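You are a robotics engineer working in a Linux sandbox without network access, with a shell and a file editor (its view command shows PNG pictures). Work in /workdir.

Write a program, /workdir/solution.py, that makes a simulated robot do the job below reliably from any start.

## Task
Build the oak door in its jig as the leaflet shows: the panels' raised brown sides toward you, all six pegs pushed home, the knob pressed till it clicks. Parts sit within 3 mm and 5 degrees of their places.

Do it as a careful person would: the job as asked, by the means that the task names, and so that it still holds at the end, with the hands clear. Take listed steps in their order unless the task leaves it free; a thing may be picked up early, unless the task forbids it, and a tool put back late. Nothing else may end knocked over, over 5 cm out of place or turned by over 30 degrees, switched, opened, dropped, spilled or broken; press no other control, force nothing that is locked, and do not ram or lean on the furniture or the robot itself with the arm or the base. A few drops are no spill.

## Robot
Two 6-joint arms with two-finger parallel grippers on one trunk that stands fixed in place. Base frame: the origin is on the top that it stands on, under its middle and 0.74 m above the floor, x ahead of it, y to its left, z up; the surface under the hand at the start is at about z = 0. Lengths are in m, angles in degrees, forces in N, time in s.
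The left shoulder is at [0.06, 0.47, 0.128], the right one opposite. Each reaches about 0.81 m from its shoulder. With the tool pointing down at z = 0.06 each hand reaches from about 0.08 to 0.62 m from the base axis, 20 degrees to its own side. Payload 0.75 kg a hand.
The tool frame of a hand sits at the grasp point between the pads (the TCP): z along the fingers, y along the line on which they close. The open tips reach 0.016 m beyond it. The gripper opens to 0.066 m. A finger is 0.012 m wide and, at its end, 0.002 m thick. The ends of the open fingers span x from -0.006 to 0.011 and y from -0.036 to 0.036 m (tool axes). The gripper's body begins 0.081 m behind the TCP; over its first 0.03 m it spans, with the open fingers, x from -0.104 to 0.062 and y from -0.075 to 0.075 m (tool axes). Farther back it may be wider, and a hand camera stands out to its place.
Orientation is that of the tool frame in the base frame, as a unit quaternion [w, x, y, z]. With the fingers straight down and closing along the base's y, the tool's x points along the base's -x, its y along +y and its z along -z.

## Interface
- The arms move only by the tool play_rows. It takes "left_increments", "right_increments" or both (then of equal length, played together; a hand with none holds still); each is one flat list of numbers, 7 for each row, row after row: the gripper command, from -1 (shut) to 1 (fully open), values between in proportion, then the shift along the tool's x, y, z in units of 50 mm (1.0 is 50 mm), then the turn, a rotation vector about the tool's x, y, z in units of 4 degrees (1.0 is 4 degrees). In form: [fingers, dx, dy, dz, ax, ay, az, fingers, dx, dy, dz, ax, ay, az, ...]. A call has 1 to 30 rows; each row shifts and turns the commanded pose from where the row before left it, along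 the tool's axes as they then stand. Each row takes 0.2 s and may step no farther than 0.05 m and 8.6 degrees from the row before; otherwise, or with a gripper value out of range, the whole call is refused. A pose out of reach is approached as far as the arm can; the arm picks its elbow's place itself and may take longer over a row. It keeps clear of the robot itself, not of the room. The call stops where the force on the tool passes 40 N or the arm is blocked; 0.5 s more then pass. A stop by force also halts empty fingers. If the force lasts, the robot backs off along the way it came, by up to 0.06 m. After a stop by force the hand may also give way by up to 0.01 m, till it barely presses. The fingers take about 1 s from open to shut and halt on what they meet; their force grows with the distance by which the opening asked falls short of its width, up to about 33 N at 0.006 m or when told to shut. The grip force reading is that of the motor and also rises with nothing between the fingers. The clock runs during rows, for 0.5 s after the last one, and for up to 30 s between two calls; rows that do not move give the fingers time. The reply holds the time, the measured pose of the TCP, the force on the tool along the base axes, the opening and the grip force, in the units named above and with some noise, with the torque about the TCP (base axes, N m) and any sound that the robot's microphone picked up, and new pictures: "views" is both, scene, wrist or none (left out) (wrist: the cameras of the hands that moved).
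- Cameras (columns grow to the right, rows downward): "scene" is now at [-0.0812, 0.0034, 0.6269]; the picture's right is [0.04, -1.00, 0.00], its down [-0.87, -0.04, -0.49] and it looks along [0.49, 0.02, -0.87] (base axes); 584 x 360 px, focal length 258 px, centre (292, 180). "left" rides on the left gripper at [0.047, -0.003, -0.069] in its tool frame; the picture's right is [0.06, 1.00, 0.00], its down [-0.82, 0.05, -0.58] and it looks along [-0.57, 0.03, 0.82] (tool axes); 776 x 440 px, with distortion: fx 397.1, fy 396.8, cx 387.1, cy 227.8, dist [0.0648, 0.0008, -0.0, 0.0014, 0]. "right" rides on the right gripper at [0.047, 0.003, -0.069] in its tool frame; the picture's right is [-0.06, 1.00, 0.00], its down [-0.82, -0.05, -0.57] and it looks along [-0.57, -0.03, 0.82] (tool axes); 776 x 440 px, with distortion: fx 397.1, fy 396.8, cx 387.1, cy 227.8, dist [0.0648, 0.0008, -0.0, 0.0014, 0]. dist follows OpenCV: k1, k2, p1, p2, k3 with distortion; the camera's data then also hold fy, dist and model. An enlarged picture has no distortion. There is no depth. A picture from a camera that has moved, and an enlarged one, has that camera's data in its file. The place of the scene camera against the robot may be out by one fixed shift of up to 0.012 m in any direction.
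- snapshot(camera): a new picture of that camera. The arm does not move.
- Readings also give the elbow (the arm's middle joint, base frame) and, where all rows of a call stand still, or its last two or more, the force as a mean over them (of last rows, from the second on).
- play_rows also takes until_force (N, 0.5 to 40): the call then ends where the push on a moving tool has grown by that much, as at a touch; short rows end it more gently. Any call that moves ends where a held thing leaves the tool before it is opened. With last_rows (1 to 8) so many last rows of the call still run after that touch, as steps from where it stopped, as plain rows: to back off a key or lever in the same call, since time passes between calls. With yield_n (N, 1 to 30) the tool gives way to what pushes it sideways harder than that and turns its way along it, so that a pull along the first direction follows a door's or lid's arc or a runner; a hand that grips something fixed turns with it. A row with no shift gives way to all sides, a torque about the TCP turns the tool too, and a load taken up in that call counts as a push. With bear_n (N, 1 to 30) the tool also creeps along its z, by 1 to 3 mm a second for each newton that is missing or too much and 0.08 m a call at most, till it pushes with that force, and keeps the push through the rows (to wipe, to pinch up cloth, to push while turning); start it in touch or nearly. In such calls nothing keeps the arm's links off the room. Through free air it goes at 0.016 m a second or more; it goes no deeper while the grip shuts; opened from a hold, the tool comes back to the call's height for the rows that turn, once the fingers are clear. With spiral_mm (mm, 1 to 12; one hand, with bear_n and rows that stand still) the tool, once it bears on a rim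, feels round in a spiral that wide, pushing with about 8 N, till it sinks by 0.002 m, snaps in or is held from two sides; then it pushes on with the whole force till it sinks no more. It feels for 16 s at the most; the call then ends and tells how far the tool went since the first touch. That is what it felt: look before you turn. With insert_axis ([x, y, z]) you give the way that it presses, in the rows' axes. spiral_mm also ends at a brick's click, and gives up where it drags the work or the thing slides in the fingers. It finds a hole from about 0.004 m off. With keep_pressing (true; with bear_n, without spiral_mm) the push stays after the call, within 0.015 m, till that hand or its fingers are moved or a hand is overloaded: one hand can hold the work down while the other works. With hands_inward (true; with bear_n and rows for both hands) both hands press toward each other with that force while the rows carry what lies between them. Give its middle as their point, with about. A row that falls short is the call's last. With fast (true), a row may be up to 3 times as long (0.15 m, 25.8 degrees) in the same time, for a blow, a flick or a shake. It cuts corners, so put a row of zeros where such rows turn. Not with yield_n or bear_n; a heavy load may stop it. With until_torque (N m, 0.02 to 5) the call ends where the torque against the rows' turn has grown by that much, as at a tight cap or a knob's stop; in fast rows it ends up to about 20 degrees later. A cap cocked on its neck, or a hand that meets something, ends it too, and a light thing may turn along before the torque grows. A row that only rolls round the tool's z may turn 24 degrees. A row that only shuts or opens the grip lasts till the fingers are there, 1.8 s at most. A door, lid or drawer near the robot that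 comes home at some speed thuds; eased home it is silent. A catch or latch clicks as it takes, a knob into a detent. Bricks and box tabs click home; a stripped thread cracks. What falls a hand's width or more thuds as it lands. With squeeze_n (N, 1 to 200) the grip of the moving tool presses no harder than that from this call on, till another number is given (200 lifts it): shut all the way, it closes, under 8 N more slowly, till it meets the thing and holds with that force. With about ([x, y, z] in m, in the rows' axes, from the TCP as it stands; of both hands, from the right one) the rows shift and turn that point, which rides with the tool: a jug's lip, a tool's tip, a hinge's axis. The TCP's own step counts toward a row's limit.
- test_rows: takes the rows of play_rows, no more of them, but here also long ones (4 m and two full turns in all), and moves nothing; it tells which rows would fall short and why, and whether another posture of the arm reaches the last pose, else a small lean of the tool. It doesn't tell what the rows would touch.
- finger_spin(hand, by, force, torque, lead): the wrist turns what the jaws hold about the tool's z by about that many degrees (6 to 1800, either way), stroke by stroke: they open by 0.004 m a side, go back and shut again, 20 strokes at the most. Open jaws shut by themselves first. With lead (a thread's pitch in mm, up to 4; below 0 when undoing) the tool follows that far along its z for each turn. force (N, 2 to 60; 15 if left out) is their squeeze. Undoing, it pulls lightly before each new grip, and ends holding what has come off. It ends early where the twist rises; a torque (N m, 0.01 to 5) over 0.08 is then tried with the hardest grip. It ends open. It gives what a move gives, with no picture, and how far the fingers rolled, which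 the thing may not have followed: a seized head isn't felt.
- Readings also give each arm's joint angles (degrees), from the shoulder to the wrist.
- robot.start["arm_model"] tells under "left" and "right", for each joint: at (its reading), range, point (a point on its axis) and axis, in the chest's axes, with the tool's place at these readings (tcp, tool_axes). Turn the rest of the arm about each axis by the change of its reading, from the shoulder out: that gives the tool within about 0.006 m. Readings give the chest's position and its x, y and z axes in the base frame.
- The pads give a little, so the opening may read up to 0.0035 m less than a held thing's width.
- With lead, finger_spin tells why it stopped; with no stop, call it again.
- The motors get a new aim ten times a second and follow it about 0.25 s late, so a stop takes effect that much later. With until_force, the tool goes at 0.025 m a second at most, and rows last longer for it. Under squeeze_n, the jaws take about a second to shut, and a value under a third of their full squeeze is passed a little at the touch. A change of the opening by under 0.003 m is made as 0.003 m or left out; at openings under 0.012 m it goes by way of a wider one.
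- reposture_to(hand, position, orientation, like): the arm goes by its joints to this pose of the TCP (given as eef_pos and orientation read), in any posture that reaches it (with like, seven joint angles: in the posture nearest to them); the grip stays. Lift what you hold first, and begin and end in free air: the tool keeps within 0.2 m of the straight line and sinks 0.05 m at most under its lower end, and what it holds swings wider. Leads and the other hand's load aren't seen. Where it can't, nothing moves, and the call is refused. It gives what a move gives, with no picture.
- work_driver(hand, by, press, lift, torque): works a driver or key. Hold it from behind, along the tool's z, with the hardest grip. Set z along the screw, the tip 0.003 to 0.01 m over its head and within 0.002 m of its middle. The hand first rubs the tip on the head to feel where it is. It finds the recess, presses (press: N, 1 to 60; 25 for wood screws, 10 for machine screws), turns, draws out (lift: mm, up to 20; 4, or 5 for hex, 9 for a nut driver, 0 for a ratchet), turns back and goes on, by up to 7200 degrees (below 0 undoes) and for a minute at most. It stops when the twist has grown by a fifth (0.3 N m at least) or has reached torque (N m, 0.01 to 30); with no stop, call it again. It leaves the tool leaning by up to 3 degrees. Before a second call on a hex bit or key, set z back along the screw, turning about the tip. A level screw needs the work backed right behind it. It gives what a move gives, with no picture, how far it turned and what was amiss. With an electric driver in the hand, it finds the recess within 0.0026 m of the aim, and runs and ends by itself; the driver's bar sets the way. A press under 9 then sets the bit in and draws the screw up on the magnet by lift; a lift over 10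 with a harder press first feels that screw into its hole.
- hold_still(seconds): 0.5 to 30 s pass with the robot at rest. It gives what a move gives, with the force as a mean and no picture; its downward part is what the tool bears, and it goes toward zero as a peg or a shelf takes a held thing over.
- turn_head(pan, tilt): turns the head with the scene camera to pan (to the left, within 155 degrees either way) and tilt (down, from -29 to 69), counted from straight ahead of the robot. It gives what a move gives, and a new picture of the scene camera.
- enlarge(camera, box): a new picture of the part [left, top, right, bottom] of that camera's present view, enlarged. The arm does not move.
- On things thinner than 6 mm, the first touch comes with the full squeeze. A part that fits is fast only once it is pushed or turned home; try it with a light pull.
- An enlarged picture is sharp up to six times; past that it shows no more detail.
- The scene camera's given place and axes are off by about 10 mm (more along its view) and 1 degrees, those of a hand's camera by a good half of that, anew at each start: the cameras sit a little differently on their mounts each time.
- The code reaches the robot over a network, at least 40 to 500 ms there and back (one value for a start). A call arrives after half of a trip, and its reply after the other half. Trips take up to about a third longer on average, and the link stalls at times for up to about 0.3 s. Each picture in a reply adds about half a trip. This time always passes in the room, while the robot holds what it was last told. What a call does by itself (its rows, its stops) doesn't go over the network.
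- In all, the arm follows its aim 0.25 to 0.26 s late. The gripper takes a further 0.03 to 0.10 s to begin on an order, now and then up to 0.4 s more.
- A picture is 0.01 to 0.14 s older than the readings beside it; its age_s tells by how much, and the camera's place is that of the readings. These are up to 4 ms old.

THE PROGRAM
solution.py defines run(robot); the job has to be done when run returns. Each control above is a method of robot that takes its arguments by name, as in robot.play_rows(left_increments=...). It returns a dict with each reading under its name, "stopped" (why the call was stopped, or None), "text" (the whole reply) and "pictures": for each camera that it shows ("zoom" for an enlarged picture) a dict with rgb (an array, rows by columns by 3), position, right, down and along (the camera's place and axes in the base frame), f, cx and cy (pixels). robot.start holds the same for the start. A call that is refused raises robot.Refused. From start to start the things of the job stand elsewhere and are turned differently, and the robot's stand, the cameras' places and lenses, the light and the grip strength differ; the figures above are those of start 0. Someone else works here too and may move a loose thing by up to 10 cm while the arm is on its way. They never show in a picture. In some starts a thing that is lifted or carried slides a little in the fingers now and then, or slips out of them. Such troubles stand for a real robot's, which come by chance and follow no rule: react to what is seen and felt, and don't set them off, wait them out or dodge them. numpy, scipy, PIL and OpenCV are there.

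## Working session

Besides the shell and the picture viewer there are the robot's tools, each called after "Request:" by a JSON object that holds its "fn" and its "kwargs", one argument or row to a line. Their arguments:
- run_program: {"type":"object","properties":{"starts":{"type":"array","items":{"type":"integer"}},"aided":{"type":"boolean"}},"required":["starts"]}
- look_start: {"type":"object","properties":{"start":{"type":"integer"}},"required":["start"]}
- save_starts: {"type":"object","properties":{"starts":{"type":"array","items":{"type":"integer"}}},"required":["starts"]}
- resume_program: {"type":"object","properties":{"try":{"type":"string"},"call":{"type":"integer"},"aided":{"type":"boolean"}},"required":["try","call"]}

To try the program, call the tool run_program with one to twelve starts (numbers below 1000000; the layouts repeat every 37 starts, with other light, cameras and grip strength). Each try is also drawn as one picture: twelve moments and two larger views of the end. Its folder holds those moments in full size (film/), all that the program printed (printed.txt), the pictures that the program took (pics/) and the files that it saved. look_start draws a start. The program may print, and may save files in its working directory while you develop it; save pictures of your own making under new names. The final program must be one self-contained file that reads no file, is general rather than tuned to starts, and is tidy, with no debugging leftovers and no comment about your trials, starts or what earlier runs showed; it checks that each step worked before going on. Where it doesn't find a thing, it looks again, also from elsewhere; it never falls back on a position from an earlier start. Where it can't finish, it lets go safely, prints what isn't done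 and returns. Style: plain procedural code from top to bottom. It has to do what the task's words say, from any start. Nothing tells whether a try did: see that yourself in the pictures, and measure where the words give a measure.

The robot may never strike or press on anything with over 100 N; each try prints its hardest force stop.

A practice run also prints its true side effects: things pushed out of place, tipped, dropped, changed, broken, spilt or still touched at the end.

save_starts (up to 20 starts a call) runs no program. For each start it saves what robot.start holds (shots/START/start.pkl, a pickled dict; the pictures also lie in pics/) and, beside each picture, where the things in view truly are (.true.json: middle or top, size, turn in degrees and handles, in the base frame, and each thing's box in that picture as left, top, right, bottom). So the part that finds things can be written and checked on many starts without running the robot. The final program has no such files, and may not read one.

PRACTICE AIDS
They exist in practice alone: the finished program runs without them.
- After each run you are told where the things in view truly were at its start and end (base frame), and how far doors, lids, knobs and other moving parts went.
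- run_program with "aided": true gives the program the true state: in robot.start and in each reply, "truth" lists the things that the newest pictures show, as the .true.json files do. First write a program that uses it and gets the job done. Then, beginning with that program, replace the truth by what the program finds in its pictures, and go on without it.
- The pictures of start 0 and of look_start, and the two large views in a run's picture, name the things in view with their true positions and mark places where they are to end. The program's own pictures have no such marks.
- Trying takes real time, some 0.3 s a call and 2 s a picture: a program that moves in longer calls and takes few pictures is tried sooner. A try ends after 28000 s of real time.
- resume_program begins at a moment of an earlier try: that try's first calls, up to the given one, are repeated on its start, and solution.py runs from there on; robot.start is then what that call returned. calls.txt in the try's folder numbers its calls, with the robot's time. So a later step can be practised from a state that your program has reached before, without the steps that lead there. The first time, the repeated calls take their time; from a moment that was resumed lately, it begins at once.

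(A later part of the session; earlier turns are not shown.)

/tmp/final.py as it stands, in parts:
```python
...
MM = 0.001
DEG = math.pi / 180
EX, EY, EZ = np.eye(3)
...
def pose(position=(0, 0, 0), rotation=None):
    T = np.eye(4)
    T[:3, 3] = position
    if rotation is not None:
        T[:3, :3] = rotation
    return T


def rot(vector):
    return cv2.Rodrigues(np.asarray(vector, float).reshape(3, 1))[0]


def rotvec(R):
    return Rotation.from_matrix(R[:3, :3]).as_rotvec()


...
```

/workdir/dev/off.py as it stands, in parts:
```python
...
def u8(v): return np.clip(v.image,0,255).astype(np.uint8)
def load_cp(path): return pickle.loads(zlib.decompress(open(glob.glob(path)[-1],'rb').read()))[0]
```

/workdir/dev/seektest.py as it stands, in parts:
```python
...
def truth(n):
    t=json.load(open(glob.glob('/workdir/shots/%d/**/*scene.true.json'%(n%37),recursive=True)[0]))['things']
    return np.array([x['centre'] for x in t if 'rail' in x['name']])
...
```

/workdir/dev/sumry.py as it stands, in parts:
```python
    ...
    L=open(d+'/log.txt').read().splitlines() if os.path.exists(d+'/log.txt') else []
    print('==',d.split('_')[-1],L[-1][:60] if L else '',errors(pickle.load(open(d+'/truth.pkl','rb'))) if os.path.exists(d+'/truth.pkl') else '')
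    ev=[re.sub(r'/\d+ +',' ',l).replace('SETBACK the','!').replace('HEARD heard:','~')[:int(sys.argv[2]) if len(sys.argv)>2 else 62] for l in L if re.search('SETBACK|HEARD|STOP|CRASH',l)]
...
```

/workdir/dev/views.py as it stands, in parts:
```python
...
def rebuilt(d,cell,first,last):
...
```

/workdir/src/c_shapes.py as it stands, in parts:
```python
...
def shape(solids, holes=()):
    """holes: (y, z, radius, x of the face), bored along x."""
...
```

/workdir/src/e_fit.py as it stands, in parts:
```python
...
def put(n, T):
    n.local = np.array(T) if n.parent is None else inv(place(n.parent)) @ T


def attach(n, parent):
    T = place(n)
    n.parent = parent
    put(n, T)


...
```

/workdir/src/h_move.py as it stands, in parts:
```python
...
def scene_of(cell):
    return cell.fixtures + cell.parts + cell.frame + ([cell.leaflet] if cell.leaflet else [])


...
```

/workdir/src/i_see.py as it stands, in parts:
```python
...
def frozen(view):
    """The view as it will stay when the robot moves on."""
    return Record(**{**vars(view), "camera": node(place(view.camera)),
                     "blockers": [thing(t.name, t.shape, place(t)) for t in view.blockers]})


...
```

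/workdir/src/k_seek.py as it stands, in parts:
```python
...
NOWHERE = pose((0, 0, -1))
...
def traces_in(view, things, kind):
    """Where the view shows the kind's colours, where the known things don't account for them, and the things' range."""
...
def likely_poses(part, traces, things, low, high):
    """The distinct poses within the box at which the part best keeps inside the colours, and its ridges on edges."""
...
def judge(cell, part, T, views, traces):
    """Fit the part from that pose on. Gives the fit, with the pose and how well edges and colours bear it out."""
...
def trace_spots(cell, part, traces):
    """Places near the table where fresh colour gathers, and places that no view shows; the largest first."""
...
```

```bash
cd /workdir; cat src/o_door.py src/z_main.py; cat dev/off.py
```

```text
# ---------------------------------------------------------------- the door

def lower_pose(cell):
    """Where the plain stile is, or is to be."""
    return place(cell.lower) if cell.lower.done else place(cell.jig) @ pose((0, 0, 0.0345))


def door_axes(cell):
    """The plain stile's middle with the jig's axes."""
    return pose(lower_pose(cell)[:3, 3], place(cell.jig)[:3, :3])


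def free_seats(parts, seats):
    return [seat for seat in seats if not any(p.done and norm(place(p)[:3, 3] - seat.poses[0][:3, 3]) < 0.02 for p in parts)]


def seats_for(cell, part):
    """The seats that are open to the part."""
    D = door_axes(cell)
    if part is cell.lower:
        return [seat_of("jig", [D, D @ HALF_TURNS[2]], -EZ, (44, 32, 24))]
    if part.kind == "rail":
        seats = [seat_of("mortise", [D @ pose((0, end * RAIL_PITCH, 0.085)) @ S for S in WAYS_ROUND
                                     if end == 0 or S[1, 1] * part.grooves[0] == -end], -EZ, (40, 28, 21.5), mates=[cell.lower])
                 for end in ((0,) if len(part.grooves) == 2 else (-1, 1))]
        return free_seats(cell.rails, seats)
    if part.kind == "panel":
        seats = [seat_of("bay", [D @ pose((0, y, 0.085))], -EZ, (175, 133, 30), mates=cell.rails) for y in BAYS[::-1]]
        return free_seats(cell.panels, seats)[:1]
    if part is cell.upper:
        return [seat_of("top", [D @ pose((0, 0, 0.17))], -EZ, (40, 28, 21.5), mates=cell.rails + cell.panels)]
    U = pose(place(cell.upper)[:3, 3], D[:3, :3])
    if part.kind == "peg":
        seats = [seat_of("hole", [T @ pose((-0.0095, end * RAIL_PITCH, z))], EX, (36, 24, 11), worth - end, [stile] + cell.rails, play)
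                 for T, z, stile, worth, play in ((D, 0.0055, cell.lower, 0.5, 0.002), (U, -0.0055, cell.upper, 0.0, 0.012))
                 for end in (-1, 0, 1)]
        return free_seats(cell.pegs, seats)
    return [seat_of("hole", [U @ pose((-0.0095, -0.08, 0.0025))], EX, (23, 11, 4), 0.0, [cell.upper] + cell.rails, 0.012)]


def lies_on(upper, lower):
    """Whether lifting the lower part would meet the upper one."""
    boxes, points = boxes_of([upper]), apply(place(lower), surface_points(lower.shape, 0.004))
    boxes.middles[0, 2] = -2
    return min(box_gaps(boxes, points + h * EZ, 0.02).min() for h in (0.006, 0.012, 0.02, 0.03)) < -1.5 * MM


def rests_on_table(rail):
    """Whether the rail lies flat on the table, or stands on its edge there."""
    T = place(rail)
    return T[2, 3] < (0.025 if abs(T[2, 1]) > 0.99 else 0.0125)


def clear_the_way(cell):
    """Lay aside, topmost first, each rail that is in the way or would be out of reach once the others stand."""
    D = door_axes(cell)
    ghosts = [thing("", PLAIN_STILE, D)] + [thing("", RAILS[()], D @ pose((0, end * RAIL_PITCH, 0.085))) for end in (-1, 0, 1)]
    settled = []
    for _ in range(9):
        loose = [r for r in cell.rails if not r.done and all(r is not s for s in settled)]
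        if not loose:
            return
        park_free_arms(cell)
        loose.sort(key=lambda r: (r is not cell.arms["left"].load and r is not cell.arms["right"].load,
                                  any(lies_on(other, r) for other in loose if other is not r), -place(r)[2, 3]))
        for rail in loose:
            seats = seats_for(cell, rail)
            aside = not rests_on_table(rail) or (not cell.lower.done and lies_on(rail, cell.lower))
            cell.ghosts = ghosts
            plan = None if aside else best_plan(cell, rail, seats)
            if plan and plan.put.seat.name != "table":
                settled.append(rail)
                break
            cell.ghosts = []
            takes = direct_plans(cell, rail, [])[0]
            cell.ghosts = ghosts
            plan = table_plan(cell, rail, takes, direct_plans(cell, rail, seats)[1])
            cell.ghosts = []
            if plan:
                near = [r for r in loose if norm(gap(place(rail), place(r))[:3]) < 0.16]
                carry_out(cell, rail, plan)
                if rail.lost or not all(rests_on_table(r) for r in near):
                    recover(cell)
                break
        cell.ghosts = []


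def steps_of(cell):
    return [[cell.lower], cell.rails, cell.panels, [cell.upper], cell.pegs, [cell.knob]]


def next_part(cell):
    """Of the first step that isn't done: the part that is in a hand, or else the one that has failed least."""
    if holder_of(cell, cell.knob):
        return cell.knob
    for group in steps_of(cell):
        waiting = [part for part in group if not part.done]
        if waiting:
            return min(waiting, key=lambda part: (holder_of(cell, part) is None, part.misses))
    return None


def built_in(cell, part):
    """Whether a later part holds this one in its seat."""
    later = {"rail": [cell.upper], "panel": [cell.upper], "stile": cell.rails if part is cell.lower else cell.pegs}
    return any(p.done for p in later.get(part.kind, []))


def leeway(part):
    """How far from home a seated part may be."""
    return (1.8 if part.kind == "peg" and part.pokes < 3 else 2.5) * MM


def check_seats(cell):
    """Look whether the seated parts that could come out are still home, from the head and if need be from close by."""
    for part in [p for p in cell.parts if p.done and not built_in(cell, p)]:
        before, views = place(part), [head_look(cell, part.home[:3, 3], head_zoom(part))]
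        left = seated_fit(cell, part, views)
        put(part, before)
        if left is None or left > leeway(part):
            part.steady = False
            views = [frozen(views[0])] + look_round(cell, apply(before, part.skin), [], 2)
            if best_views(part, scene_of(cell), views, 1, 7):
                left = seated_fit(cell, part, views)
                part.done = left is not None and left < leeway(part)
                part.lost, part.rest = left is None, before
            part.steady = part.done
            park_free_arms(cell)


def check_loose(cell, views):
    """Look whether the parts that wait their turn are still where they were. A rail that leans is always in doubt."""
    for part in [p for p in cell.parts if not (p.done or p.lost or is_round(p) or holder_of(cell, p))]:
        before, chosen = place(part), best_views(part, scene_of(cell), views, 2, 10)
        moved = chosen and (not refit(cell, part, chosen, 1.5, 1.5) or apart(part, before, place(part)) > 0.005)
        if moved or (part.kind == "rail" and not rests_on_table(part)):
            part.lost, part.rest = True, place(part)
        put(part, before)


def forget_lost(cell):
    """Take the parts whose place isn't known out of the model, noting where they were last. Gives them."""
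    lost = [part for part in cell.parts if part.lost]
    for part in lost:
        part.last = place(part)[:3, 3] if place(part)[2, 3] > -0.5 else part.last
        put(part, NOWHERE)
    return lost


def find_lost(cell, views):
    """Find each part whose place isn't known."""
    lost = forget_lost(cell)
    for part in lost:
        alike = [part] + [other for other in lost if other is not part and other.kind == part.kind != "stile"]
        guesses = [T for other in alike for T in (other.rest, other.home) if T is not None and T[2, 3] > 0]
        part.lost = not find_loose(cell, part, views, part.last, guesses)
        part.sure = cell.cleared = False
        if part.kind == "stile" and not part.lost:
            read_holes(cell, part, views)
    if any(part.lost for part in lost):
        raise Setback("the %s is nowhere to be seen" % next(part.name for part in lost if part.lost))
    read_grooves(cell, views)


def recover(cell):
    """After a setback: make sure of what the hands hold, and find again whatever has moved."""
    for arm in cell.arms.values():
        if arm.load:
            set_fingers(cell, arm, 0)
            if not holds(arm):
                unload(arm, True)
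        if arm.load is None and arm.opening < 0.01:
            set_fingers(cell, arm, 0.025)
    forget_lost(cell)
    for arm in sorted(cell.arms.values(), key=lambda arm: arm.load is not None):
        park(cell, arm)
        if arm.load and not (sight_load(cell, arm) or search_hand(cell, arm)):
            set_down(cell, arm)
            park(cell, arm)
    check_seats(cell)
    views = [frozen(v) for v in table_views(cell)]
    check_loose(cell, views)
    find_lost(cell, views)


# ---------------------------------------------------------------- the job

def troubles(cell):
    """The exceptions after which the work can go on."""
    return Setback, cell.robot.Refused, ValueError


def survey(cell):
    """Find the kit, learn the arms' errors on it, and find the parts. Any that stay lost are sought again later."""
    for arm in cell.arms.values():
        draw_back(cell, arm)
    for pan, tilt in ((0, 56), (0, 50), (0, 62), (12, 56), (-12, 56)):
        cell.head = node(camera_pose(cell.robot.turn_head(pan=pan, tilt=tilt)["pictures"]["scene"]))
        overview = head_view(cell)
        found, views = find_kit(cell, overview)
        if found:
            break
    else:
        raise Setback("the jig is nowhere to be seen")
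    find_leaflet(cell, overview, views)
    fill_racks(cell)
    log("kit", cell.kit.local[:3, 3] / MM, "leaflet", cell.leaflet.local[:3, 3] / MM)
    views = [frozen(v) for v in views]
    for arm in cell.arms.values():
        views += calibrate(cell, arm)
        park(cell, arm)
    for part in cell.parts:
        chosen = best_views(part, scene_of(cell), views, 5)
        seen = chosen and refit(cell, part, chosen, 6 if part.kind == "stile" else 1.5, 1)
        part.lost = part.kind == "stile" and not seen
    for k in range(3):
        cell.rails.append(new_part(cell, "rail", "rail %d" % (k + 1), RAILS[()], 0.07, NOWHERE))
        cell.rails[-1].lost = True
    with contextlib.suppress(Setback):
        find_lost(cell, views)


def build_door(cell):
    """Seat the parts in their order. After a setback, look what has happened and go on from there."""
    setbacks, checked = 0, False
    while setbacks < 7:
        try:
            if setbacks or any(part.lost for part in cell.parts):
                recover(cell)
            part = next_part(cell)
            if not checked and (part is None or part is cell.knob):
                park_free_arms(cell)
                check_seats(cell)
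                checked = True
                continue
            if part is None:
                return
            checked = False
            for arm in cell.arms.values():
                if arm.load and arm.load is not part:
                    empty_hand(cell, arm)
            if not cell.cleared and (part is cell.lower or part.kind == "rail"):
                clear_the_way(cell)
                if not all(rail.done or rail.sure for rail in cell.rails):
                    recover(cell)
                cell.cleared = True
            seat_part(cell, part, seats_for(cell, part))
            setbacks = 0
            lift_bars(cell)
        except troubles(cell) as setback:
            log("SETBACK", setback)
            print("Setback:", setback)
            setbacks += 1


def empty_hand(cell, arm):
    """Lay down what the hand still holds, and draw the arm back."""
    if arm.load:
        plan = table_plan(cell, arm.load, *direct_plans(cell, arm.load, []))
        if plan:
            lay_down(cell, arm, plan.put.pose)
        else:
            set_down(cell, arm)
    park(cell, arm)


def run(robot):
    cell = new_cell(robot)
    try:
        survey(cell)
        build_door(cell)
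    except troubles(cell) as setback:
        log("SETBACK", setback)
        print("Setback:", setback)
    for arm in cell.arms.values():
        try:
            empty_hand(cell, arm)
        except troubles(cell) as setback:
            print("Setback:", setback)
    undone = [part.name for part in cell.parts if not part.done] if cell.parts else ["the whole door"]
    print("Not done: " + ", ".join(undone) if undone else "The door is built.")
from lib import *
import lib,glob,sys
exec(open('/workdir/dev/util.py').read());exec(open('/workdir/dev/draw.py').read())
from sheet import sheet
def u8(v): return np.clip(v.image,0,255).astype(np.uint8)
def load_cp(path): return pickle.loads(zlib.decompress(open(glob.glob(path)[-1],'rb').read()))[0]
```

```bash
cd /workdir; cat src/k_seek.py
```

```text
# ---------------------------------------------------------------- seeking a part that lies anywhere
# Tints are given against the table's: least and most brightness, and the two colour differences.

NOWHERE = pose((0, 0, -1))
HALF_TURNS = [pose(rotation=rot(axis * math.pi)) for axis in (EX, EY, EZ)]
WAYS_ROUND = [np.eye(4)] + HALF_TURNS
TINTS = [(TABLE, -0.7, 0.3, 0, 0), (OAK, -0.35, 0.45, 0.27, -0.06), (OAK, 0.35, 0.9, 0.12, -0.13),
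         (PINE, -0.3, 0.6, 0.26, 0.1), (PINE, 0.45, 0.8, 0.1, 0.08), (BOARD, -0.2, 0.4, 0.33, 0.16),
         (BURL, -0.25, 0.3, 0.43, 0.12), (WALNUT, -1.0, -0.25, 0.38, 0.1), (BRASS, -0.5, 0.5, 0.42, 0.33),
         (BLACK, -3, -0.6, 0.14, -0.09)]
WORK_LOW, WORK_HIGH = np.array([-0.06, -0.74, 0.0]), np.array([0.72, 0.74, 0.2])
LOOKS_LIKE = {"rail": (OAK,), "stile": (OAK,), "panel": (OAK, BURL, WALNUT, BOARD), "peg": (WALNUT, BURL), "knob": (BRASS,)}


def traces_in(view, things, kind):
    """Where the view shows the kind's colours, where the known things don't account for them, and the things' range."""
    width, height = view.size
    pixels = np.array(np.meshgrid(np.arange(1, width, 3), np.arange(1, height, 3))).transpose(1, 2, 0)
    eye = place(view.camera)[:3, 3]
    rays = rays_through(view, pixels.reshape(-1, 2))
    reach, material, _, _ = cast(eye, rays, things + view.blockers)
    ground = eye + rays * reach[:, None]
    material = np.where(np.any((ground < WORK_LOW - 0.01) | (ground > WORK_HIGH + 0.2 * EZ), axis=1), PAPER, material)
    reach, material = (cv2.resize(a.reshape(pixels.shape[:2]).astype(np.float32), None, fx=3, fy=3,
                                  interpolation=cv2.INTER_NEAREST) for a in (reach, material))
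    reach, material = (np.pad(a, ((0, 3), (0, 3)), "edge")[:height, :width] for a in (reach, material))
    logs = np.log(cv2.GaussianBlur(view.image, (0, 0), 1.0) + 6)
    tint = np.stack([logs.mean(2), logs[..., 0] - logs[..., 1], logs[..., 1] - logs[..., 2]], -1)
    green = (material == TABLE) & (tint[..., 1] < -0.02)
    tint -= np.median(tint[green], 0) if green.sum() > 500 else (4.87, -0.1, 0.16)
    misses = [(0.5 * (tint[..., 0] - np.clip(tint[..., 0], low, high))) ** 2 + (tint[..., 1] - u) ** 2
              + (1.4 * (tint[..., 2] - v)) ** 2 for _, low, high, u, v in TINTS]
    shown = np.isin(np.array([t[0] for t in TINTS])[np.argmin(misses, 0)], LOOKS_LIKE[kind]).astype(np.uint8)
    shown = cv2.morphologyEx(shown, cv2.MORPH_OPEN, np.ones((3, 3), np.uint8))
    browns = () if kind in ("rail", "stile") else (BOARD, BURL, BRASS)
    alike = np.isin(material, LOOKS_LIKE[kind] + (BLACK, PAPER) + browns)
    fresh = shown & (1 - cv2.dilate(alike.astype(np.uint8), np.ones((9, 9), np.uint8)))
    if kind in ("peg", "knob"):
        _, patch, sizes, _ = cv2.connectedComponentsWithStats(fresh)
        fresh &= sizes[patch, 2:4].max(2) * reach / view.f < 0.08
    closed = cv2.morphologyEx(shown, cv2.MORPH_CLOSE, np.ones((7, 7), np.uint8))
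    edges = cv2.Canny(np.clip(logs.mean(2) * 45, 0, 255).astype(np.uint8), 6, 12, L2gradient=True)
    return Record(view=view, fresh=fresh, bare=misses[0] < 0.07 ** 2, reach=cv2.erode(reach, np.ones((5, 5), np.uint8)),
                  outside=cv2.distanceTransform(1 - closed, cv2.DIST_L2, 3), off_edge=cv2.distanceTransform(~edges, cv2.DIST_L2, 3))


def trace_values(traces, points):
    """For each point: how far the views put it outside the colours, how many show it fresh, and how many at all."""
    against, fresh, shown = np.zeros((3, len(points)), np.float32)
    open_ones = np.arange(len(points))
    for t in traces:
        p = points[open_ones]
        pixels, depth = project(t.view, p)
        inside = np.flatnonzero(in_picture(t.view, pixels, depth))
        x, y = np.rint(pixels[inside]).astype(int).T
        seen = norm_rows(p[inside] - place(t.view.camera)[:3, 3]) < t.reach[y, x] + 0.006
        k, x, y = open_ones[inside[seen]], x[seen], y[seen]
        against[k] += np.minimum(t.outside[y, x] * depth[inside[seen]] / t.view.f / 0.015, 1) * 0.6
        fresh[k] += t.fresh[y, x]
        shown[k] += 1
        open_ones = open_ones[against[open_ones] < 1]
    return np.minimum(against, 1), fresh * (against < 1), shown


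def grid_points(low, high, step):
    axes = [np.arange(a + step / 2, b, step) for a, b in zip(low, high)]
    return np.stack(np.meshgrid(*axes, indexing="ij"), -1).reshape(-1, 3), np.array([len(a) for a in axes])


def lying_turns(part, random, count):
    """Random turns, half of them with one of the part's axes upright."""
    turns = Rotation.random(count, random_state=random).as_matrix()
    level = np.array([R for R in Rotation.create_group("O").as_matrix() if part.kind != "stile" or abs(R[2, 1]) < 0.5])
    spins = Rotation.from_rotvec(random.uniform(0, 2 * math.pi, (count // 2, 1)) * EZ).as_matrix()
    turns[:count // 2] = spins @ level[random.integers(len(level), size=count // 2)]
    return turns


def sharp_edges(part, random, count):
    """That many of the shape's edge points (by index) at which it has a true ridge."""
    s, boxes = part.shape, boxes_of([thing("", part.shape, pose(EZ))])
    beside = [box_gaps(boxes, s.points + EZ + side * (s.first - s.second) * MM, 0.01) for side in (-1, 1)]
    ridges = (np.minimum(*beside) > 0) & ((s.first * s.second).sum(1) < 0.5) & ~s.is_hole
    return random.permutation(np.flatnonzero(ridges))[:count]


def edge_misses(part, ridges, traces, turns, middles):
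    """For each pose: how far the ridges that face the views lie from the views' edges, from 0 to 1."""
    s, misses, count = part.shape, 1.0, 1.0
    points = (s.points[ridges] @ turns.transpose(0, 2, 1) + middles[:, None]).astype(np.float32)
    for t in traces:
        eye = place(t.view.camera)[:3, 3]
        sight = ((eye - middles)[:, None] @ turns)[:, 0]
        pixels, depth = project(t.view, points)
        x, y = np.moveaxis(np.clip(pixels + 0.5, 0, t.view.size - 1).astype(int), -1, 0)
        shown = np.maximum(sight @ s.first[ridges].T, sight @ s.second[ridges].T) > 0
        shown &= in_picture(t.view, pixels, depth) & (norm_rows(points - eye) < t.reach[y, x] + 0.006)
        misses = misses + (shown * np.minimum(t.off_edge[y, x] * depth / t.view.f / 0.005, 1)).sum(1)
        count = count + shown.sum(1)
    return misses / count


def likely_poses(part, traces, things, low, high):
    """The distinct poses within the box at which the part best keeps inside the colours, and its ridges on edges."""
    size = norm(part.shape.high - part.shape.low)
    step = 0.004 if size > 0.1 else 0.002
    low, high = np.maximum(low - size / 2, WORK_LOW), np.minimum(high + size / 2, WORK_HIGH + 0.1 * EZ * (size > 0.3))
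    grid, sides = grid_points(low, high, step)
    against, fresh, _ = trace_values(traces, grid)
    cost = against + 0.3 * np.exp(-fresh / 1.5)
    near = np.flatnonzero(against < 1)
    for chunk in np.array_split(near, 1 + len(near) // 4000):
        cost[chunk] += np.clip(-box_gaps(boxes_of(things), grid[chunk], 0.004) / 0.006, 0, 1) if len(chunk) else 0
    seeds = grid[(cost < 0.3) & (fresh >= min(2, fresh.max()))]
    if len(seeds) < 10:
        return []
    cost = np.pad(cost.reshape(sides), 1, constant_values=1.3)
    random = np.random.default_rng(3)
    points = surface_points(part.shape, size / 12)
    points = points[random.permutation(len(points))[:70]]
    points = points - np.sign(points) * 0.7 * MM
    ridges = sharp_edges(part, random, 0 if is_round(part) else 50)
    clearest = sorted(traces, key=lambda t: values_at(t.view, t.fresh, seeds).sum())[-4:]

    def costs(turns, middles):
        at = ((points @ turns.transpose(0, 2, 1) + middles[:, None] - low) / step + 1).astype(int).clip(0, sides + 1)
        misses = edge_misses(part, ridges, clearest, turns, middles)
        return cost[at[..., 0], at[..., 1], at[..., 2]].mean(1) + 0.25 * (misses - 1)

    turns, middles = lying_turns(part, random, 12000), seeds[random.integers(len(seeds), size=12000)]
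    middles[:4000, 2] = -(part.skin @ turns[:4000, 2].T).min(0)
    found, worst = [], 0.45 if is_round(part) else 0.35
    for group, flat, count in ((slice(4000), True, 3), (slice(4000, None), False, 8)):
        for T, misfit in best_poses(part, costs, turns[group], middles[group], flat, random):
            if misfit < worst and len(found) < count and all(apart(part, T, U) > size / 18 for U in found):
                found.append(T)
    return found


def best_poses(part, costs, turns, middles, flat, random):
    """Shake the poses toward lower costs, flat ones only along the table. Gives the best with their costs, in order."""
    extent, best = part.shape.high - part.shape.low, costs(turns, middles)
    for kept, rounds, shake in ((1500, 8, 0.05), (600, 20, 0.025), (200, 40, 0.012)):
        order = np.argsort(best)[:kept // (1 + flat)]
        turns, middles, best = turns[order], middles[order], best[order]
        for _ in range(rounds):
            shift, spin = random.normal(size=(2, len(best), 3)) * shake * random.uniform(0.2, 1.2, (len(best), 1))
            spin = 2 * spin[:, :1] * turns[:, 2] if flat else spin * np.where(extent == extent.max(), 8, 2)
            tried = turns @ Rotation.from_rotvec(spin).as_matrix(), middles + shift * norm(extent) * (1, 1, not flat)
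            now = costs(*tried)
            better = now < best
            turns[better], middles[better], best[better] = tried[0][better], tried[1][better], now[better]
    return [(pose(middles[k], turns[k]), best[k]) for k in np.argsort(best)]


def apart(part, A, B):
    """How far the corners of the part's box at one pose are from the nearest ones at the other."""
    corners = np.array(corners_of(*zip(part.shape.low, part.shape.high)))
    if is_round(part):
        return norm_rows(apply(A, corners * EX) - apply(B, corners * EX)).max()
    return norm_rows(apply(A, corners)[:, None] - apply(B, corners)).min(1).max()


def best_views(part, things, views, count, least=3):
    seen = [len(edge_samples(v, [part], things, 14).owner) for v in views]
    return [views[k] for k in np.argsort(seen)[::-1][:count] if seen[k] >= least]


def judge(cell, part, T, views, traces):
    """Fit the part from that pose on. Gives the fit, with the pose and how well edges and colours bear it out."""
    extent = part.shape.high - part.shape.low
    spread = np.array([0, 8, 8]) if is_round(part) else np.where(extent == extent.max(), 10, 3)
    put(part, T)
    chosen = best_views(part, scene_of(cell), views, 4)
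    fit(chosen, [part], scene_of(cell), [(part, slack(3, spread))], (14, 8), 4 if is_round(part) else 9)
    result = fit(chosen, [part], scene_of(cell), [(part, slack(2, spread / 2))], (4,), 3 if is_round(part) else 6)
    against, fresh, _ = trace_values([t for t in traces if any(t.view is v for v in chosen)], apply(place(part), part.skin * 0.9))
    ranges = [norm(place(view.camera)[:3, 3] - place(part)[:3, 3]) for view in chosen]
    result.pose, result.checked = place(part), len(chosen) >= 2 and (min(ranges) < 0.4 or not is_round(part))
    result.merit = (result.overall * min(1, result.total / (50 if is_round(part) else 150)) - against.mean()
                    - max(0, 0.6 - (fresh > 0).mean()))
    afloat = box_gaps(boxes_of([t for t in scene_of(cell) if t is not part]), apply(place(part), part.skin), 0.05).min()
    if is_round(part):
        result.merit -= 0.3 * np.clip(afloat / 0.005 - 0.6, 0, 1)
    else:
        result.merit -= 0.4 * np.clip(afloat / 0.02 - 1.1, 0, 1) * (part.kind != "rail")
        result.merit += min(0, result.weakest - (0.7 if part.kind == "stile" else 0.4))
        result.merit += max(0, result.weakest - 0.7) * (abs(afloat) < 3 * MM and result.total > 250)
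    return result


def seek(cell, part, views, traces, spot, guess):
    """The best fit of the part round that spot, or None. A guess is just tried; a rail's has to beat other poses."""
    others, poses = [t for t in scene_of(cell) if t is not part], [] if guess is None else [guess]
    if guess is None or part.kind == "rail":
        poses += likely_poses(part, traces, others, spot - (0.04, 0.04, 0.2), spot + (0.04, 0.04, 0.1))
    best = max((judge(cell, part, T, views, traces) for T in poses), key=lambda r: r.merit, default=None)
    if guess is None and best and best.overall > 0.4 and part.kind in ("stile", "panel"):
        for step in (22, 0, 12, 0, 7):
            slides = [pose((0, k * step * MM, 0)) for k in range(-6, 7) if k and best.weakest < 0.6]
            tried = [best] + [judge(cell, part, best.pose @ S, views, traces) for S in (slides if step else HALF_TURNS)]
            best = max(tried, key=lambda r: r.total * (r.merit - best.merit + 0.3))
    return best


def peaks(heap, least, count):
    """The places of the highest heaps in a map of the table, as indices."""
    found = []
    for _ in range(count):
        soft = cv2.GaussianBlur(heap, (0, 0), 2.5)
        i, j = np.unravel_index(soft.argmax(), soft.shape)
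        if soft[i, j] > least:
            found.append((i, j))
        heap[max(0, i - 9):i + 10, max(0, j - 9):j + 10] = 0
    return found


def on_table(traces, floor):
    """Which points of a grid at the table's height lie within the rows and columns in which bare table shows."""
    bare = np.any([values_at(t.view, t.bare, floor) for t in traces], 0)
    spans = [bare.mean(axis) > 0.12 for axis in (1, 0)]
    return np.outer(*[np.maximum.accumulate(s) & np.maximum.accumulate(s[::-1])[::-1] for s in spans])


def trace_spots(cell, part, traces):
    """Places near the table where fresh colour gathers, and places that no view shows; the largest first."""
    step = 0.008 if part.mass > 0.03 else 0.005
    grid, sides = grid_points(WORK_LOW, WORK_HIGH * (1, 1, 0.3), step)
    against, fresh, shown = (a.reshape(sides) for a in trace_values(traces, grid))
    floor = grid.reshape(*sides, 3)[:, :, 1]
    boxes = boxes_of([t for t in scene_of(cell) if t is not part])
    vacant = np.array([box_gaps(boxes, row, 0.01) > 0.004 for row in floor])
    within = np.min([norm_rows(floor - arm.build.base[:3, 3]) for arm in cell.arms.values()], 0) < 0.62
    within &= on_table(traces, floor * (1, 1, 0))
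    heap = (((against < 0.15) * np.minimum(fresh, 3)).max(2) * within).astype(np.float32)
    hidden = (shown[:, :, 1] == 0) & vacant & within
    return ([floor[at] for at in peaks(heap, 0.12 if part.mass > 0.03 else 0.05, 6)],
            [floor[at] for at in peaks(hidden.astype(np.float32), 0.1, 30)])


def find_loose(cell, part, views, near=None, guesses=()):
    """Find the part anywhere, taking more views if need be. near: where it was last; guesses: likely poses."""
    looked = []
    guesses = [T for T in guesses if all(apart(part, T, place(other)) > 0.012 for other in cell.parts if other is not part)]
    for _ in range(14):
        traces = [traces_in(v, [t for t in scene_of(cell) if t is not part], part.kind) for v in views]
        spots, hidden = trace_spots(cell, part, traces)
        if near is not None:
            spots.sort(key=lambda spot: norm((spot - near)[:2]) > 0.2)
            hidden.sort(key=lambda spot: norm((spot - near)[:2]))
        doubtful = []
        for T, spot in [(T, T[:3, 3]) for T in guesses] + [(None, spot) for spot in spots]:
            result = seek(cell, part, views, traces, spot, T)
            log("seek", part.name, spot / MM, result and (result.pose[:3, 3] / MM).round(), result and (round(result.merit, 2), round(result.weakest, 2), result.total, result.checked))
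            if result and result.merit > (0.5 if is_round(part) else 0.62) and result.checked:
                put(part, result.pose)
                return True
            doubtful.append((-1 if not result else result.merit if result.checked or T is None else 0.3, len(doubtful), spot))
        put(part, NOWHERE)
        doubtful = [d for d in sorted(doubtful, reverse=True) if sum(norm(d[2] - p) < 0.05 for p in looked) < 1 + (d[0] > 0.3)]
        hidden = [spot for spot in hidden if all(norm(spot - p) > 0.05 for p in looked)]
        places = [d[2] for d in doubtful if d[0] > 0.1] + hidden[:1] + [d[2] for d in doubtful]
        if not places:
            break
        looked.append(places[0])
        views += look_round(cell, places[0] + np.array(corners_of((-0.04, 0, 0.04), (-0.04, 0, 0.04), [0.002])), views, 2)
    return False


def hole_signs(cell, stile, view):
    """For each way round of the stile: how many of its holes show as dark spots, less how many fail to."""
    eye, signs = place(view.camera)[:3, 3], np.zeros(4)
    rings = np.array([rot(EX * angle * DEG) @ EY * radius for radius in (1.5, 3, 8) for angle in range(0, 360, 30)])
    for (k, S), (y, z, radius, x) in itertools.product(enumerate(WAYS_ROUND), stile.shape.holes):
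        T = place(stile) @ S
        points = apply(T, (rings + (x, y, z)) * MM)
        ranges = norm_rows(points - eye)
        size = unit(eye - points[0]) @ T[:3, 0] * np.sign(x) * radius * MM * view.f / ranges[0]
        if (size > 1.5 and in_picture(view, *project(view, points)).all()
                and np.all(cast(eye, unit(points - eye), scene_of(cell) + view.blockers)[0] > ranges - MM)):
            shades = np.log(values_at(view, view.image.mean(2), points) + 10)
            darker = np.median(shades[24:]) - np.quantile(shades[:24], 0.2)
            signs[k] += np.clip(darker / 0.08 - 2, -1, 1) * min(size / 3, 1)
    return signs


def read_holes(cell, stile, views):
    """Find which way round the stile lies, looking closely at its faces till its holes leave no doubt."""
    cases = 4 if stile is cell.upper else 2
    signs = sum(hole_signs(cell, stile, view) for view in views)[:cases]
    for y, side in itertools.product((-0.04, 0.04), (-1, 1)):
        facing = place(stile)[:3, 0] * side
        if np.diff(np.sort(signs))[-1] < 1.5 and facing[2] > -0.5:
            face = apply(place(stile), corners_of([0.0105 * side], y + np.linspace(-0.045, 0.045, 5), (-0.006, 0.006)))
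            signs += sum(hole_signs(cell, stile, view)[:cases] for view in look_round(cell, face, views, 1, facing))
    log("holes", stile.name, signs)
    put(stile, place(stile) @ WAYS_ROUND[np.argmax(signs + 0.3 * (np.arange(cases) == 0))])


def lip_samples(view, trial, things):
    """The samples of a twice grooved rail, and for each narrow side those that lie on its groove's lips, well apart."""
    trial.shape = RAILS[-1, 1]
    samples = edge_samples(view, [trial], things, 4)
    own = trial.shape.points[samples.index]
    mirrored = project(view, apply(place(trial), own * (-1, 1, 1)))[0]
    lips = np.abs(((mirrored - samples.pixels) * samples.across).sum(1)) > 4.5
    lips &= (np.abs(np.abs(own[:, 0]) - 3.8 * MM) < 1e-5) & (np.abs(own[:, 2]) < 58 * MM)
    return samples, [lips & (own[:, 1] * side > 22 * MM) for side in (-1, 1)]


def groove_signs(cell, rail, view):
    """For each narrow side of the rail: how strongly the view speaks for a groove (up to 1) or against one."""
    trial = thing(rail.name, rail.shape, place(rail))
    things = [t for t in scene_of(cell) if t is not rail] + [trial]
    if max(lips.sum() for lips in lip_samples(view, trial, things)[1]) < 15:
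        return np.zeros(2)
    trial.shape = RAILS[()]
    fit([view], [trial], things, [(trial, slack(2, (1.5, 1.5, 5)))], (36, 14))
    if fit([view], [trial], things, [(trial, slack(1, (1, 1, 3)))], (8, 4), 6).overall < 0.7:
        return np.zeros(2)
    samples, sides = lip_samples(view, trial, things)
    samples.faint[:] = True
    score, offset = edge_profiles(samples, 4)
    shown = (score * (np.abs(offset) < 1.6)).max(1)
    return np.array([min(lips.sum() / 80, 1) * np.clip((shown[lips].mean() - 0.23) / 0.12, -1, 1) if lips.any() else 0
                     for lips in sides])


def read_grooves(cell, views):
    """Give each loose rail its grooves, looking closely at its narrow sides till each groove has been seen."""
    rails, tried = [rail for rail in cell.rails if not (rail.done or rail.sure)], []
    doubles = 1 - sum(len(rail.grooves) == 2 for rail in cell.rails if rail.done or rail.sure)
    cases = [case for case in itertools.product(((-1,), (1,), (-1, 1)), repeat=len(rails))
             if sum(len(grooves) == 2 for grooves in case) == doubles]
    sides = list(itertools.product(range(len(rails)), (-1, 1)))
    signs = np.array([[1 if side in case[k] else -1 for k, side in sides] for case in cases])
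    odds = np.ravel([sum(groove_signs(cell, rail, view) for view in views) for rail in rails])
    while rails:
        merits = signs @ odds.clip(-1, 1.5)
        best = int(merits.argmax())
        doubtful = (odds < 0.9) * (signs[best] > 0) | np.any(signs[merits > merits[best] - 1.2] != signs[best], 0)
        for k, rail in enumerate(rails):
            rail.grooves, rail.shape, rail.sure = cases[best][k], RAILS[cases[best][k]], not doubtful.any()
        log("grooves", odds, cases[best], doubtful * 1)
        doubts = [(tried.count(i) + abs(odds[i]) - 0.3 * signs[best, i], i) for i, (k, side) in enumerate(sides)
                  if doubtful[i] and place(rails[k])[2, 1] * side > -0.5 and tried.count(i) < 2]
        if not doubts:
            return
        tried.append(min(doubts)[1])
        k, side = sides[tried[-1]]
        face = apply(place(rails[k]), corners_of((-0.004, 0.004), [0.024 * side], np.linspace(-0.05, 0.05, 5)))
        for view in look_round(cell, face, views, 1, place(rails[k])[:3, 1] * side):
            odds[2 * k:2 * k + 2] += groove_signs(cell, rails[k], view)
            views.append(view)
```

```bash
cd /workdir; cat src/n_seat.py; cat dev/resume.py; cat dev/views.py | head -40
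```

```text
# ---------------------------------------------------------------- putting a part into its seat

def nose_of(part, P, axis):
    """The middle of the part's leading end."""
    return P[:3, 3] + axis * (part.skin @ P[:3, :3].T @ axis).max()


def way_left(part, seat, P):
    return float((P[:3, 3] - place(part)[:3, 3]) @ seat.axis)


def most_left(part, seat, P):
    """The way that the part's farthest point has left to go."""
    return float(((apply(P, part.skin) - apply(place(part), part.skin)) @ seat.axis).max())


def seat_weights(part, seat):
    return miss_weights({"stile": 0.12, "panel": 0.06}.get(part.kind, 0.04), seat.axis)


def line_up(cell, arm, seat, P, left):
    """Bring the load onto the line into its seat, that far from home."""
    part, start = arm.load, shifted(P, -seat.axis * left)
    nose, farther = nose_of(part, start, seat.axis), way_left(part, seat, P) - left
    via = tool_for(arm, shifted(start, -seat.axis * (farther - 0.003))) if farther > 0.006 else None
    slide(cell, arm, tool_for(arm, start), 0.008, via is not None, via)
    sight_load(cell, arm, seat.mates, 1.0, 2.0, nose)
    if left > seat.depth:
        home_in(cell, arm, tool_for(arm, start), nose, seat_weights(part, seat), 0.8 * MM, 3)
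    log(" lined up", mm(gap(start, place(arm.load))))


def sink(cell, arm, seat, P):
    """Step the load toward home till it is there, or two steps in a row hardly gain."""
    part, boost = arm.load, None
    for _ in range(40):
        left = way_left(part, seat, P)
        step = min(0.004 if seat.depth - left < 0.012 else 0.011 if part.kind == "panel" else 0.006, left + 0.002)
        aim = shifted(P, seat.axis * (step - left))
        q = step_toward(arm, tool_for(arm, aim), nose_of(part, aim, seat.axis), seat_weights(part, seat))
        short = follow(cell, arm, [q], 0.006, False, 0.0 if boost is None else boost)
        check_hold(arm)
        gain = left - way_left(part, seat, P)
        log(" sink", (left - gain) / MM, mm(gap(P, place(part))), "F", arm.force)
        if left - gain < 0.5 * MM or (gain < 0.3 * step and (boost is not None or left - gain < 2.5 * MM)):
            break
        boost = short if gain < 0.3 * step else None
    relax(cell, arm)


def drooped(P, seat, left):
    """How a peg hangs in its hole with that way left to go."""
    return shifted(turned_about(shifted(P, -seat.axis * left), P[:3, 3], -EY * (1.5 * DEG + 7 * left)), -0.3 * MM * EZ)


def seated_fit(cell, part, views):
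    """Look how a part that is let go lies in its seat. Gives the way that it has left to go, or None."""
    seat, P = part.seat, part.home
    along, step = np.abs(seat.axis @ P[:3, :3]) > 0.9, gap(P, place(part))
    starts = [nudged(P, step * k) for k in np.linspace(0, 1, int(np.clip(most_left(part, seat, P) / 0.004 + 1.3, 1, 5)))]
    if is_round(part):
        lefts = sorted((0, 4, 8, 12, 16), key=lambda left: abs(left * MM + step[:3] @ seat.axis))
        starts = [drooped(P, seat, left * MM) for left in lefts]
    seen = best_fit(cell, part, views, starts, slack(np.where(along, 2.5, 0.8), 2.0 if is_round(part) else 1.2))
    snap(views, cell)
    log(" seated", part.name, seen, mm(gap(P, place(part))))
    return (way_left if is_round(part) else most_left)(part, seat, P) if seen else None


def seat_views(cell, arm, part):
    return [look(cell, arm), head_look(cell, part.home[:3, 3], head_zoom(part))]


def ease_home(cell, arm, seat, P):
    """Lower a part that slides home; where it binds, loosen the fingers so that its own weight sets it right."""
    part, g = arm.load, arm.hold
    left = hover = seat.depth + (4 if part.kind == "panel" else 2.5) * MM
    asides = iter((0, 0, 2, -2, 0, 4, -4, 0))
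    for attempt in range(8):
        if left == hover:
            aim = shifted(P, P[:3, 0] * next(asides) * MM)
        line_up(cell, arm, seat, aim, left)
        sink(cell, arm, seat, aim)
        sight_load(cell, arm, seat.mates, 1.5, 3.0)
        left = most_left(part, seat, P)
        off = norm(np.cross(nose_of(part, place(part), seat.axis) - nose_of(part, P, seat.axis), seat.axis))
        log(" stopped", left / MM, off / MM)
        if left < seat.caught and off < 5 * MM:
            set_fingers(cell, arm, g.width + 0.003)
            unload(arm, False)
            left = seated_fit(cell, part, seat_views(cell, arm, part))
            if left is None or left < 2 * MM:
                return
            shut_on(cell, arm, part, g)
        left = hover if left > seat.depth - 0.012 or attempt % 3 == 2 else left + 0.006
    raise Setback("the %s won't go home" % part.name)


def left_in_hole(cell, arm, seat, P):
    """The way that a peg or the knob in the hand has left into its hole, and how far the door leans under it."""
    stile, views = seat.mates[0], [wrist_view(cell, arm)]
    above = head_look(cell, place(stile)[:3, 3], head_zoom(stile))
    upright, foot = place(stile), apply(door_axes(cell), 0.015 * EZ)
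    starts = [turned_about(upright, foot, EY * lean / 0.155) for lean in np.arange(1.12 * seat.play, -MM, -0.0044)]
    put(stile, starts[0])
    best_fit(cell, stile, views + [above], starts, slack((2.5, 0.5, 0.3), (0.1, 1.0, 0.8)))
    locate(cell, arm.load, views, hold_slack(arm, 1.5, 3), hold_slack(arm, 5, 10))
    snap(views + [above], cell)
    leaning = place(stile) @ inv(upright) @ P
    put(stile, upright)
    log(" in hole", mm(gap(leaning, place(arm.load))), "lean", mm(gap(P, leaning)))
    aside = norm(np.cross(gap(leaning, place(arm.load))[:3], seat.axis))
    return way_left(arm.load, seat, leaning) + 3 * max(0.0, aside - 4 * MM), gap(P, leaning)[:3] @ seat.axis


def feed_load(cell, arm, seat, P, most, feel=False):
    """Feed the load toward P with up to that force, and the door with it as far as it leans."""
    goal = shifted(P, seat.axis * (seat.play + 2 * MM))
    aim = cell, arm, tool_for(arm, goal), nose_of(arm.load, goal, seat.axis), seat.axis
    if feel:
        feel_round(*aim)
    feed(*aim, most)
    check_hold(arm)


def start_in_hole(cell, arm, seat, P):
    """Feed a peg or the knob into its hole, feeling round for it if need be, and let the door come upright again."""
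    part = arm.load
    for aside, up in ((0, 0), (0, 1.6), (0, -1.6), (0, 0), (1.6, 0.5), (-1.6, 0.5), (0, 3), (0, -3)):
        aim = shifted(P, (0, aside * MM, up * MM + 0.11 * seat.play))
        aim = turned_about(aim, aim[:3, 3] + 0.6 * seat.depth * seat.axis, EY * 3 * seat.play)
        line_up(cell, arm, seat, aim, seat.depth + 2.5 * MM)
        for feel in (False, True):
            feed_load(cell, arm, seat, aim, (3 if part is cell.knob else 9) + 3 * feel, feel)
            left, lean = left_in_hole(cell, arm, seat, P)
            if left < seat.caught or (part is cell.knob and cell.clicks):
                if part is cell.knob and not cell.clicks:
                    feed_load(cell, arm, seat, aim, 24)
                slide(cell, arm, shifted(place(arm.tool), -seat.axis * 0.8 * lean), 0.003, free=False)
                return
    raise Setback("the %s won't go into its hole" % part.name)


def check_home(cell, arm, part):
    """Look whether a part that is let go is home. The knob is when it has clicked."""
    left = seated_fit(cell, part, seat_views(cell, arm, part))
    near = left is not None and left < (2.5 if not is_round(part) else 2.0 if part.pokes else 1.0) * MM
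    part.done = part.steady = cell.clicks > 0 if part is cell.knob else near
    part.lost = left is None and not part.done


def check_way_round(cell, arm):
    """Make sure by its holes that the stile in the hand is not the wrong way round."""
    stile = arm.load
    signs = hole_signs(cell, stile, head_look(cell, place(stile)[:3, 3], 2.8))
    log(" way round", signs)
    if signs.max() > max(1.2, signs[0] + 0.4):
        S = WAYS_ROUND[signs.argmax()]
        stile.local, arm.hold = stile.local @ S, Record(**{**vars(arm.hold), "middle": apply(S, arm.hold.middle)})
        raise Setback("the %s is the wrong way round" % stile.name)


def enter_seat(cell, arm, seat, P):
    """Take the load to its seat, put it in and let go; failing that, draw it out again."""
    part = arm.load
    part.seat, part.home, part.pokes, cell.clicks = seat, P, 0, 0
    carry_to(cell, arm, shifted(P, -seat.axis * seat.clear), seat.mates)
    if part.kind == "stile":
        check_way_round(cell, arm)
    try:
        (start_in_hole if is_round(part) else ease_home)(cell, arm, seat, P)
    except Setback:
        check_hold(arm)
        if not (part is cell.knob and cell.clicks):
            if arm.load:
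                back = -seat.axis * (seat.clear - way_left(part, seat, P))
                slide(cell, arm, shifted(place(arm.tool), back), 0.008, free=False)
            raise
    let_go(cell, arm, part)
    check_home(cell, arm, part)
    if not (part.done or is_round(part)):
        raise Setback("the %s is not home" % part.name)


def caught_in_hole(cell, part):
    if not is_round(part) or part.home is None or holder_of(cell, part):
        return False
    off = gap(place(part), part.home)[:3]
    return norm(np.cross(off, part.seat.axis)) < 5 * MM and off @ part.seat.axis < part.seat.caught + 4 * MM


def press_home(cell, part, poke):
    """Push a peg or the knob home with the shut fingertips, harder at each try."""
    arm, seat = poke.arm, part.seat
    before, beyond = -seat.axis * (max(0.0, way_left(part, seat, part.home)) + 0.008), seat.axis * (seat.play + 3 * MM)
    part.pokes += 1
    set_fingers(cell, arm, 0)
    travel_to(cell, arm, posture(arm.build, shifted(poke.pose, -0.025 * seat.axis)))
    look(cell, arm)
    slide(cell, arm, shifted(poke.pose, before), 0.006)
    home_in(cell, arm, shifted(poke.pose, before), poke.point + before, miss_weights(0.02, seat.axis), 1.2 * MM, 3)
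    feed(cell, arm, shifted(poke.pose, beyond), poke.point + beyond, seat.axis, (24 if part is cell.knob else 12) + 6 * part.pokes)
    slide(cell, arm, shifted(poke.pose, -0.025 * seat.axis), 0.004, free=False)
    set_fingers(cell, arm, 0.02)
    check_home(cell, arm, part)


def lift_bars(cell):
    """Allow again the postures at which a move has failed. Tells whether there were any."""
    count = sum(len(arm.barred) for arm in cell.arms.values())
    for arm in cell.arms.values():
        arm.barred.clear()
    return count > 0


def seat_part(cell, part, seats):
    for _ in range(8):
        park_free_arms(cell)
        if part.lost:
            raise Setback("the %s has moved" % part.name)
        poke = best_poke(cell, part) if caught_in_hole(cell, part) and part.pokes < 4 else None
        plan = None if poke else best_plan(cell, part, seats)
        if poke:
            press_home(cell, part, poke)
        elif draw_forward(cell, part, plan):
            continue
        elif plan:
            arm = carry_out(cell, part, plan)
            if arm:
                enter_seat(cell, arm, plan.put.seat, plan.put.pose)
        elif lift_bars(cell):
            continue
        elif holder_of(cell, part):
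            set_down(cell, holder_of(cell, part))
        else:
            break
        if part.done:
            return
    part.misses += 1
    raise Setback("no hand can bring the %s to its place" % part.name)
import sys,glob,base64,subprocess
f=glob.glob(f'/workdir/runs/{sys.argv[1]}/cp_*_{sys.argv[2]}.bin')[0]
open('/tmp/state.py','w').write('STATE=%r\n'%base64.b64encode(open(f,'rb').read()).decode())
subprocess.run(['python3','/workdir/build.py','/workdir/dev/util.py','/tmp/state.py']+sys.argv[3:]);print(f)
# rebuilds the views of a run from its saved pictures: rebuilt(dir,cell,first,last) -> [(number,tag,view)]
from off import *
import json,os
def rebuilt(d,cell,first,last):
    for h,arm in cell.arms.items(): arm.q=PARK[h];arm.opening=OPEN;pose_arm(arm)
    parked=[thing(t.name,t.shape,place(t)) for t in robot_of(cell)]+cell.frame;out=[]
    for k,f in sorted((int(os.path.basename(f).split('_')[0]),f) for f in glob.glob(d+'/pics/*_zoom.json')):
        if not first<=k<=last: continue
        p=json.load(open(f));p['rgb']=cv2.imread(f[:-4]+'png')[...,::-1];C=camera_pose({k:np.array(v) for k,v in p.items()})
        if p['position'][2]>0.55: vs=[view_of(p,cell.head,parked)];tag='head'
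        else:
            vs=[];tag='far' if p['f']<600 else 'close'
            for h,arm in cell.arms.items():
                q=posture(IDEAL[h],C@inv(arm.given_mount),-1.0)
                if q is None: continue
                arm.q=q;pose_arm(arm);vs.append(frozen(view_of(p,arm.camera,arm.parts)))
            def sc(v):
                s=edge_samples(v,cell.fixtures+cell.rails,scene_of(cell),6)
                if not len(s.owner): return 0
                a,o=edge_profiles(s,4);return (a*(np.abs(o)<3)).max(1).mean()
            if len(vs)>1: vs=[max(vs,key=sc)]
        out+=[(k,tag,v) for v in vs]
    for h,arm in cell.arms.items(): arm.q=PARK[h];pose_arm(arm)
    return out
```

```bash
cd /workdir; cat > /tmp/t1.py <<'E'
from views import *
import time
d='/workdir/runs/031_start84'
cell=load_cp(d+'/cp_setback_357.bin')
for arm in cell.arms.values(): arm.load=None
p=cell.panels[0];attach(p,None);put(p,NOWHERE)
vs=rebuilt(d,cell,367,372);print([(k,t) for k,t,v in vs])
views=[frozen(v) for k,t,v in vs]
tr=pickle.load(open(d+'/truth.pkl','rb'));print([t for t in tr if 'panel' in t['name']])
print(p.shape.low,p.shape.high,p.rest)
traces=[traces_in(v,[t for t in scene_of(cell) if t is not p],'panel') for v in views]
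spots,_=trace_spots(cell,p,traces);print(spots)
others=[t for t in scene_of(cell) if t is not p]
for T in likely_poses(p,traces,others,spots[0]-(0.04,0.04,0.2),spots[0]+(0.04,0.04,0.1)):
    r=judge(cell,p,T,views,traces);print((r.pose[:3,3]/MM).round(),(rotvec(r.pose)/DEG).round(),round(r.merit,2),round(r.overall,2),round(r.weakest,2),r.total)
print()
for a in range(-45,46,9):
    T=p.rest@pose((0,0,0.016),rot(EX*a*DEG))
    r=judge(cell,p,T,views,traces);print(a,(r.pose[:3,3]/MM).round(),(rotvec(r.pose)/DEG).round(),round(r.merit,2),round(r.overall,2),round(r.weakest,2),r.total)
for k,v in enumerate(views): cv2.imwrite('/tmp/v%d.png'%k,np.hstack([u8(v)[...,::-1],cv2.cvtColor((traces[k].fresh*255).astype(np.uint8),cv2.COLOR_GRAY2BGR)]))
E
PYTHONPATH=dev ./py 200 /tmp/t1.py; cat py
```

```text
#!/bin/bash
# usage: ./py [seconds] script args  (or script on stdin with -)
T=120; if [[ $1 =~ ^[0-9]+$ ]]; then T=$1; shift; fi
cd /workdir; OMP_NUM_THREADS=1 OPENBLAS_NUM_THREADS=1 PYTHONPATH=/workdir:/workdir/dev:$PYTHONPATH timeout -s INT $T python3 "$@"Traceback (most recent call last):
  File "/tmp/t1.py", line 1, in <module>
    from views import *
  File "/workdir/dev/views.py", line 2, in <module>
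    from off import *
  File "/workdir/dev/off.py", line 1, in <module>
    from lib import *
  File "/workdir/lib.py", line 3, in <module>
    exec(compile(open(_f).read(),_f,'exec'))
    ~~~~^^^^^^^^^^^^^^^^^^^^^^^^^^^^^^^^^^^^
  File "/workdir/src/a_geom.py", line 6, in <module>
    import cv2
ModuleNotFoundError: No module named 'cv2'
```

```bash
cd /workdir; ./py 200 /tmp/t1.py
```

```text
[]
[{'name': 'raised door panel', 'centre': [0.356, -0.306, 0.096], 'size': [0.128, 0.014, 0.141], 'yaw': -90.0, 'tilt': 7, 'foot_top_z': [0.018, 0.173]}, {'name': 'raised door panel', 'centre': [0.348, 0.107, 0.119], 'size': [0.128, 0.014, 0.141], 'yaw': -90.0, 'tilt': 0, 'foot_top_z': [0.048, 0.189]}]
[-0.009  -0.064  -0.0705] [0.0051 0.064  0.0705] [[ 1.      0.0001  0.0053  0.3753]
 [-0.0001  1.     -0.0023 -0.2973]
 [-0.0053  0.0023  1.      0.0797]
 [ 0.      0.      0.      1.    ]]Traceback (most recent call last):
  File "/tmp/t1.py", line 12, in <module>
    spots,_=trace_spots(cell,p,traces);print(spots)
            ~~~~~~~~~~~^^^^^^^^^^^^^^^
  File "/workdir/src/k_seek.py", line 236, in trace_spots
    within &= on_table(traces, floor * (1, 1, 0))
              ~~~~~~~~^^^^^^^^^^^^^^^^^^^^^^^^^^^
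  File "/workdir/src/k_seek.py", line 223, in on_table
    spans = [bare.mean(axis) > 0.12 for axis in (1, 0)]
             ~~~~~~~~~^^^^^^
    rcount = _count_reduce_items(arr, axis, keepdims=keepdims, where=where)
    items *= arr.shape[mu.normalize_axis_index(ax, arr.ndim)]
                       ~~~~~~~~~~~~~~~~~~~~~~~^^^^^^^^^^^^^^
numpy.exceptions.AxisError: axis 1 is out of bounds for array of dimension 0
```

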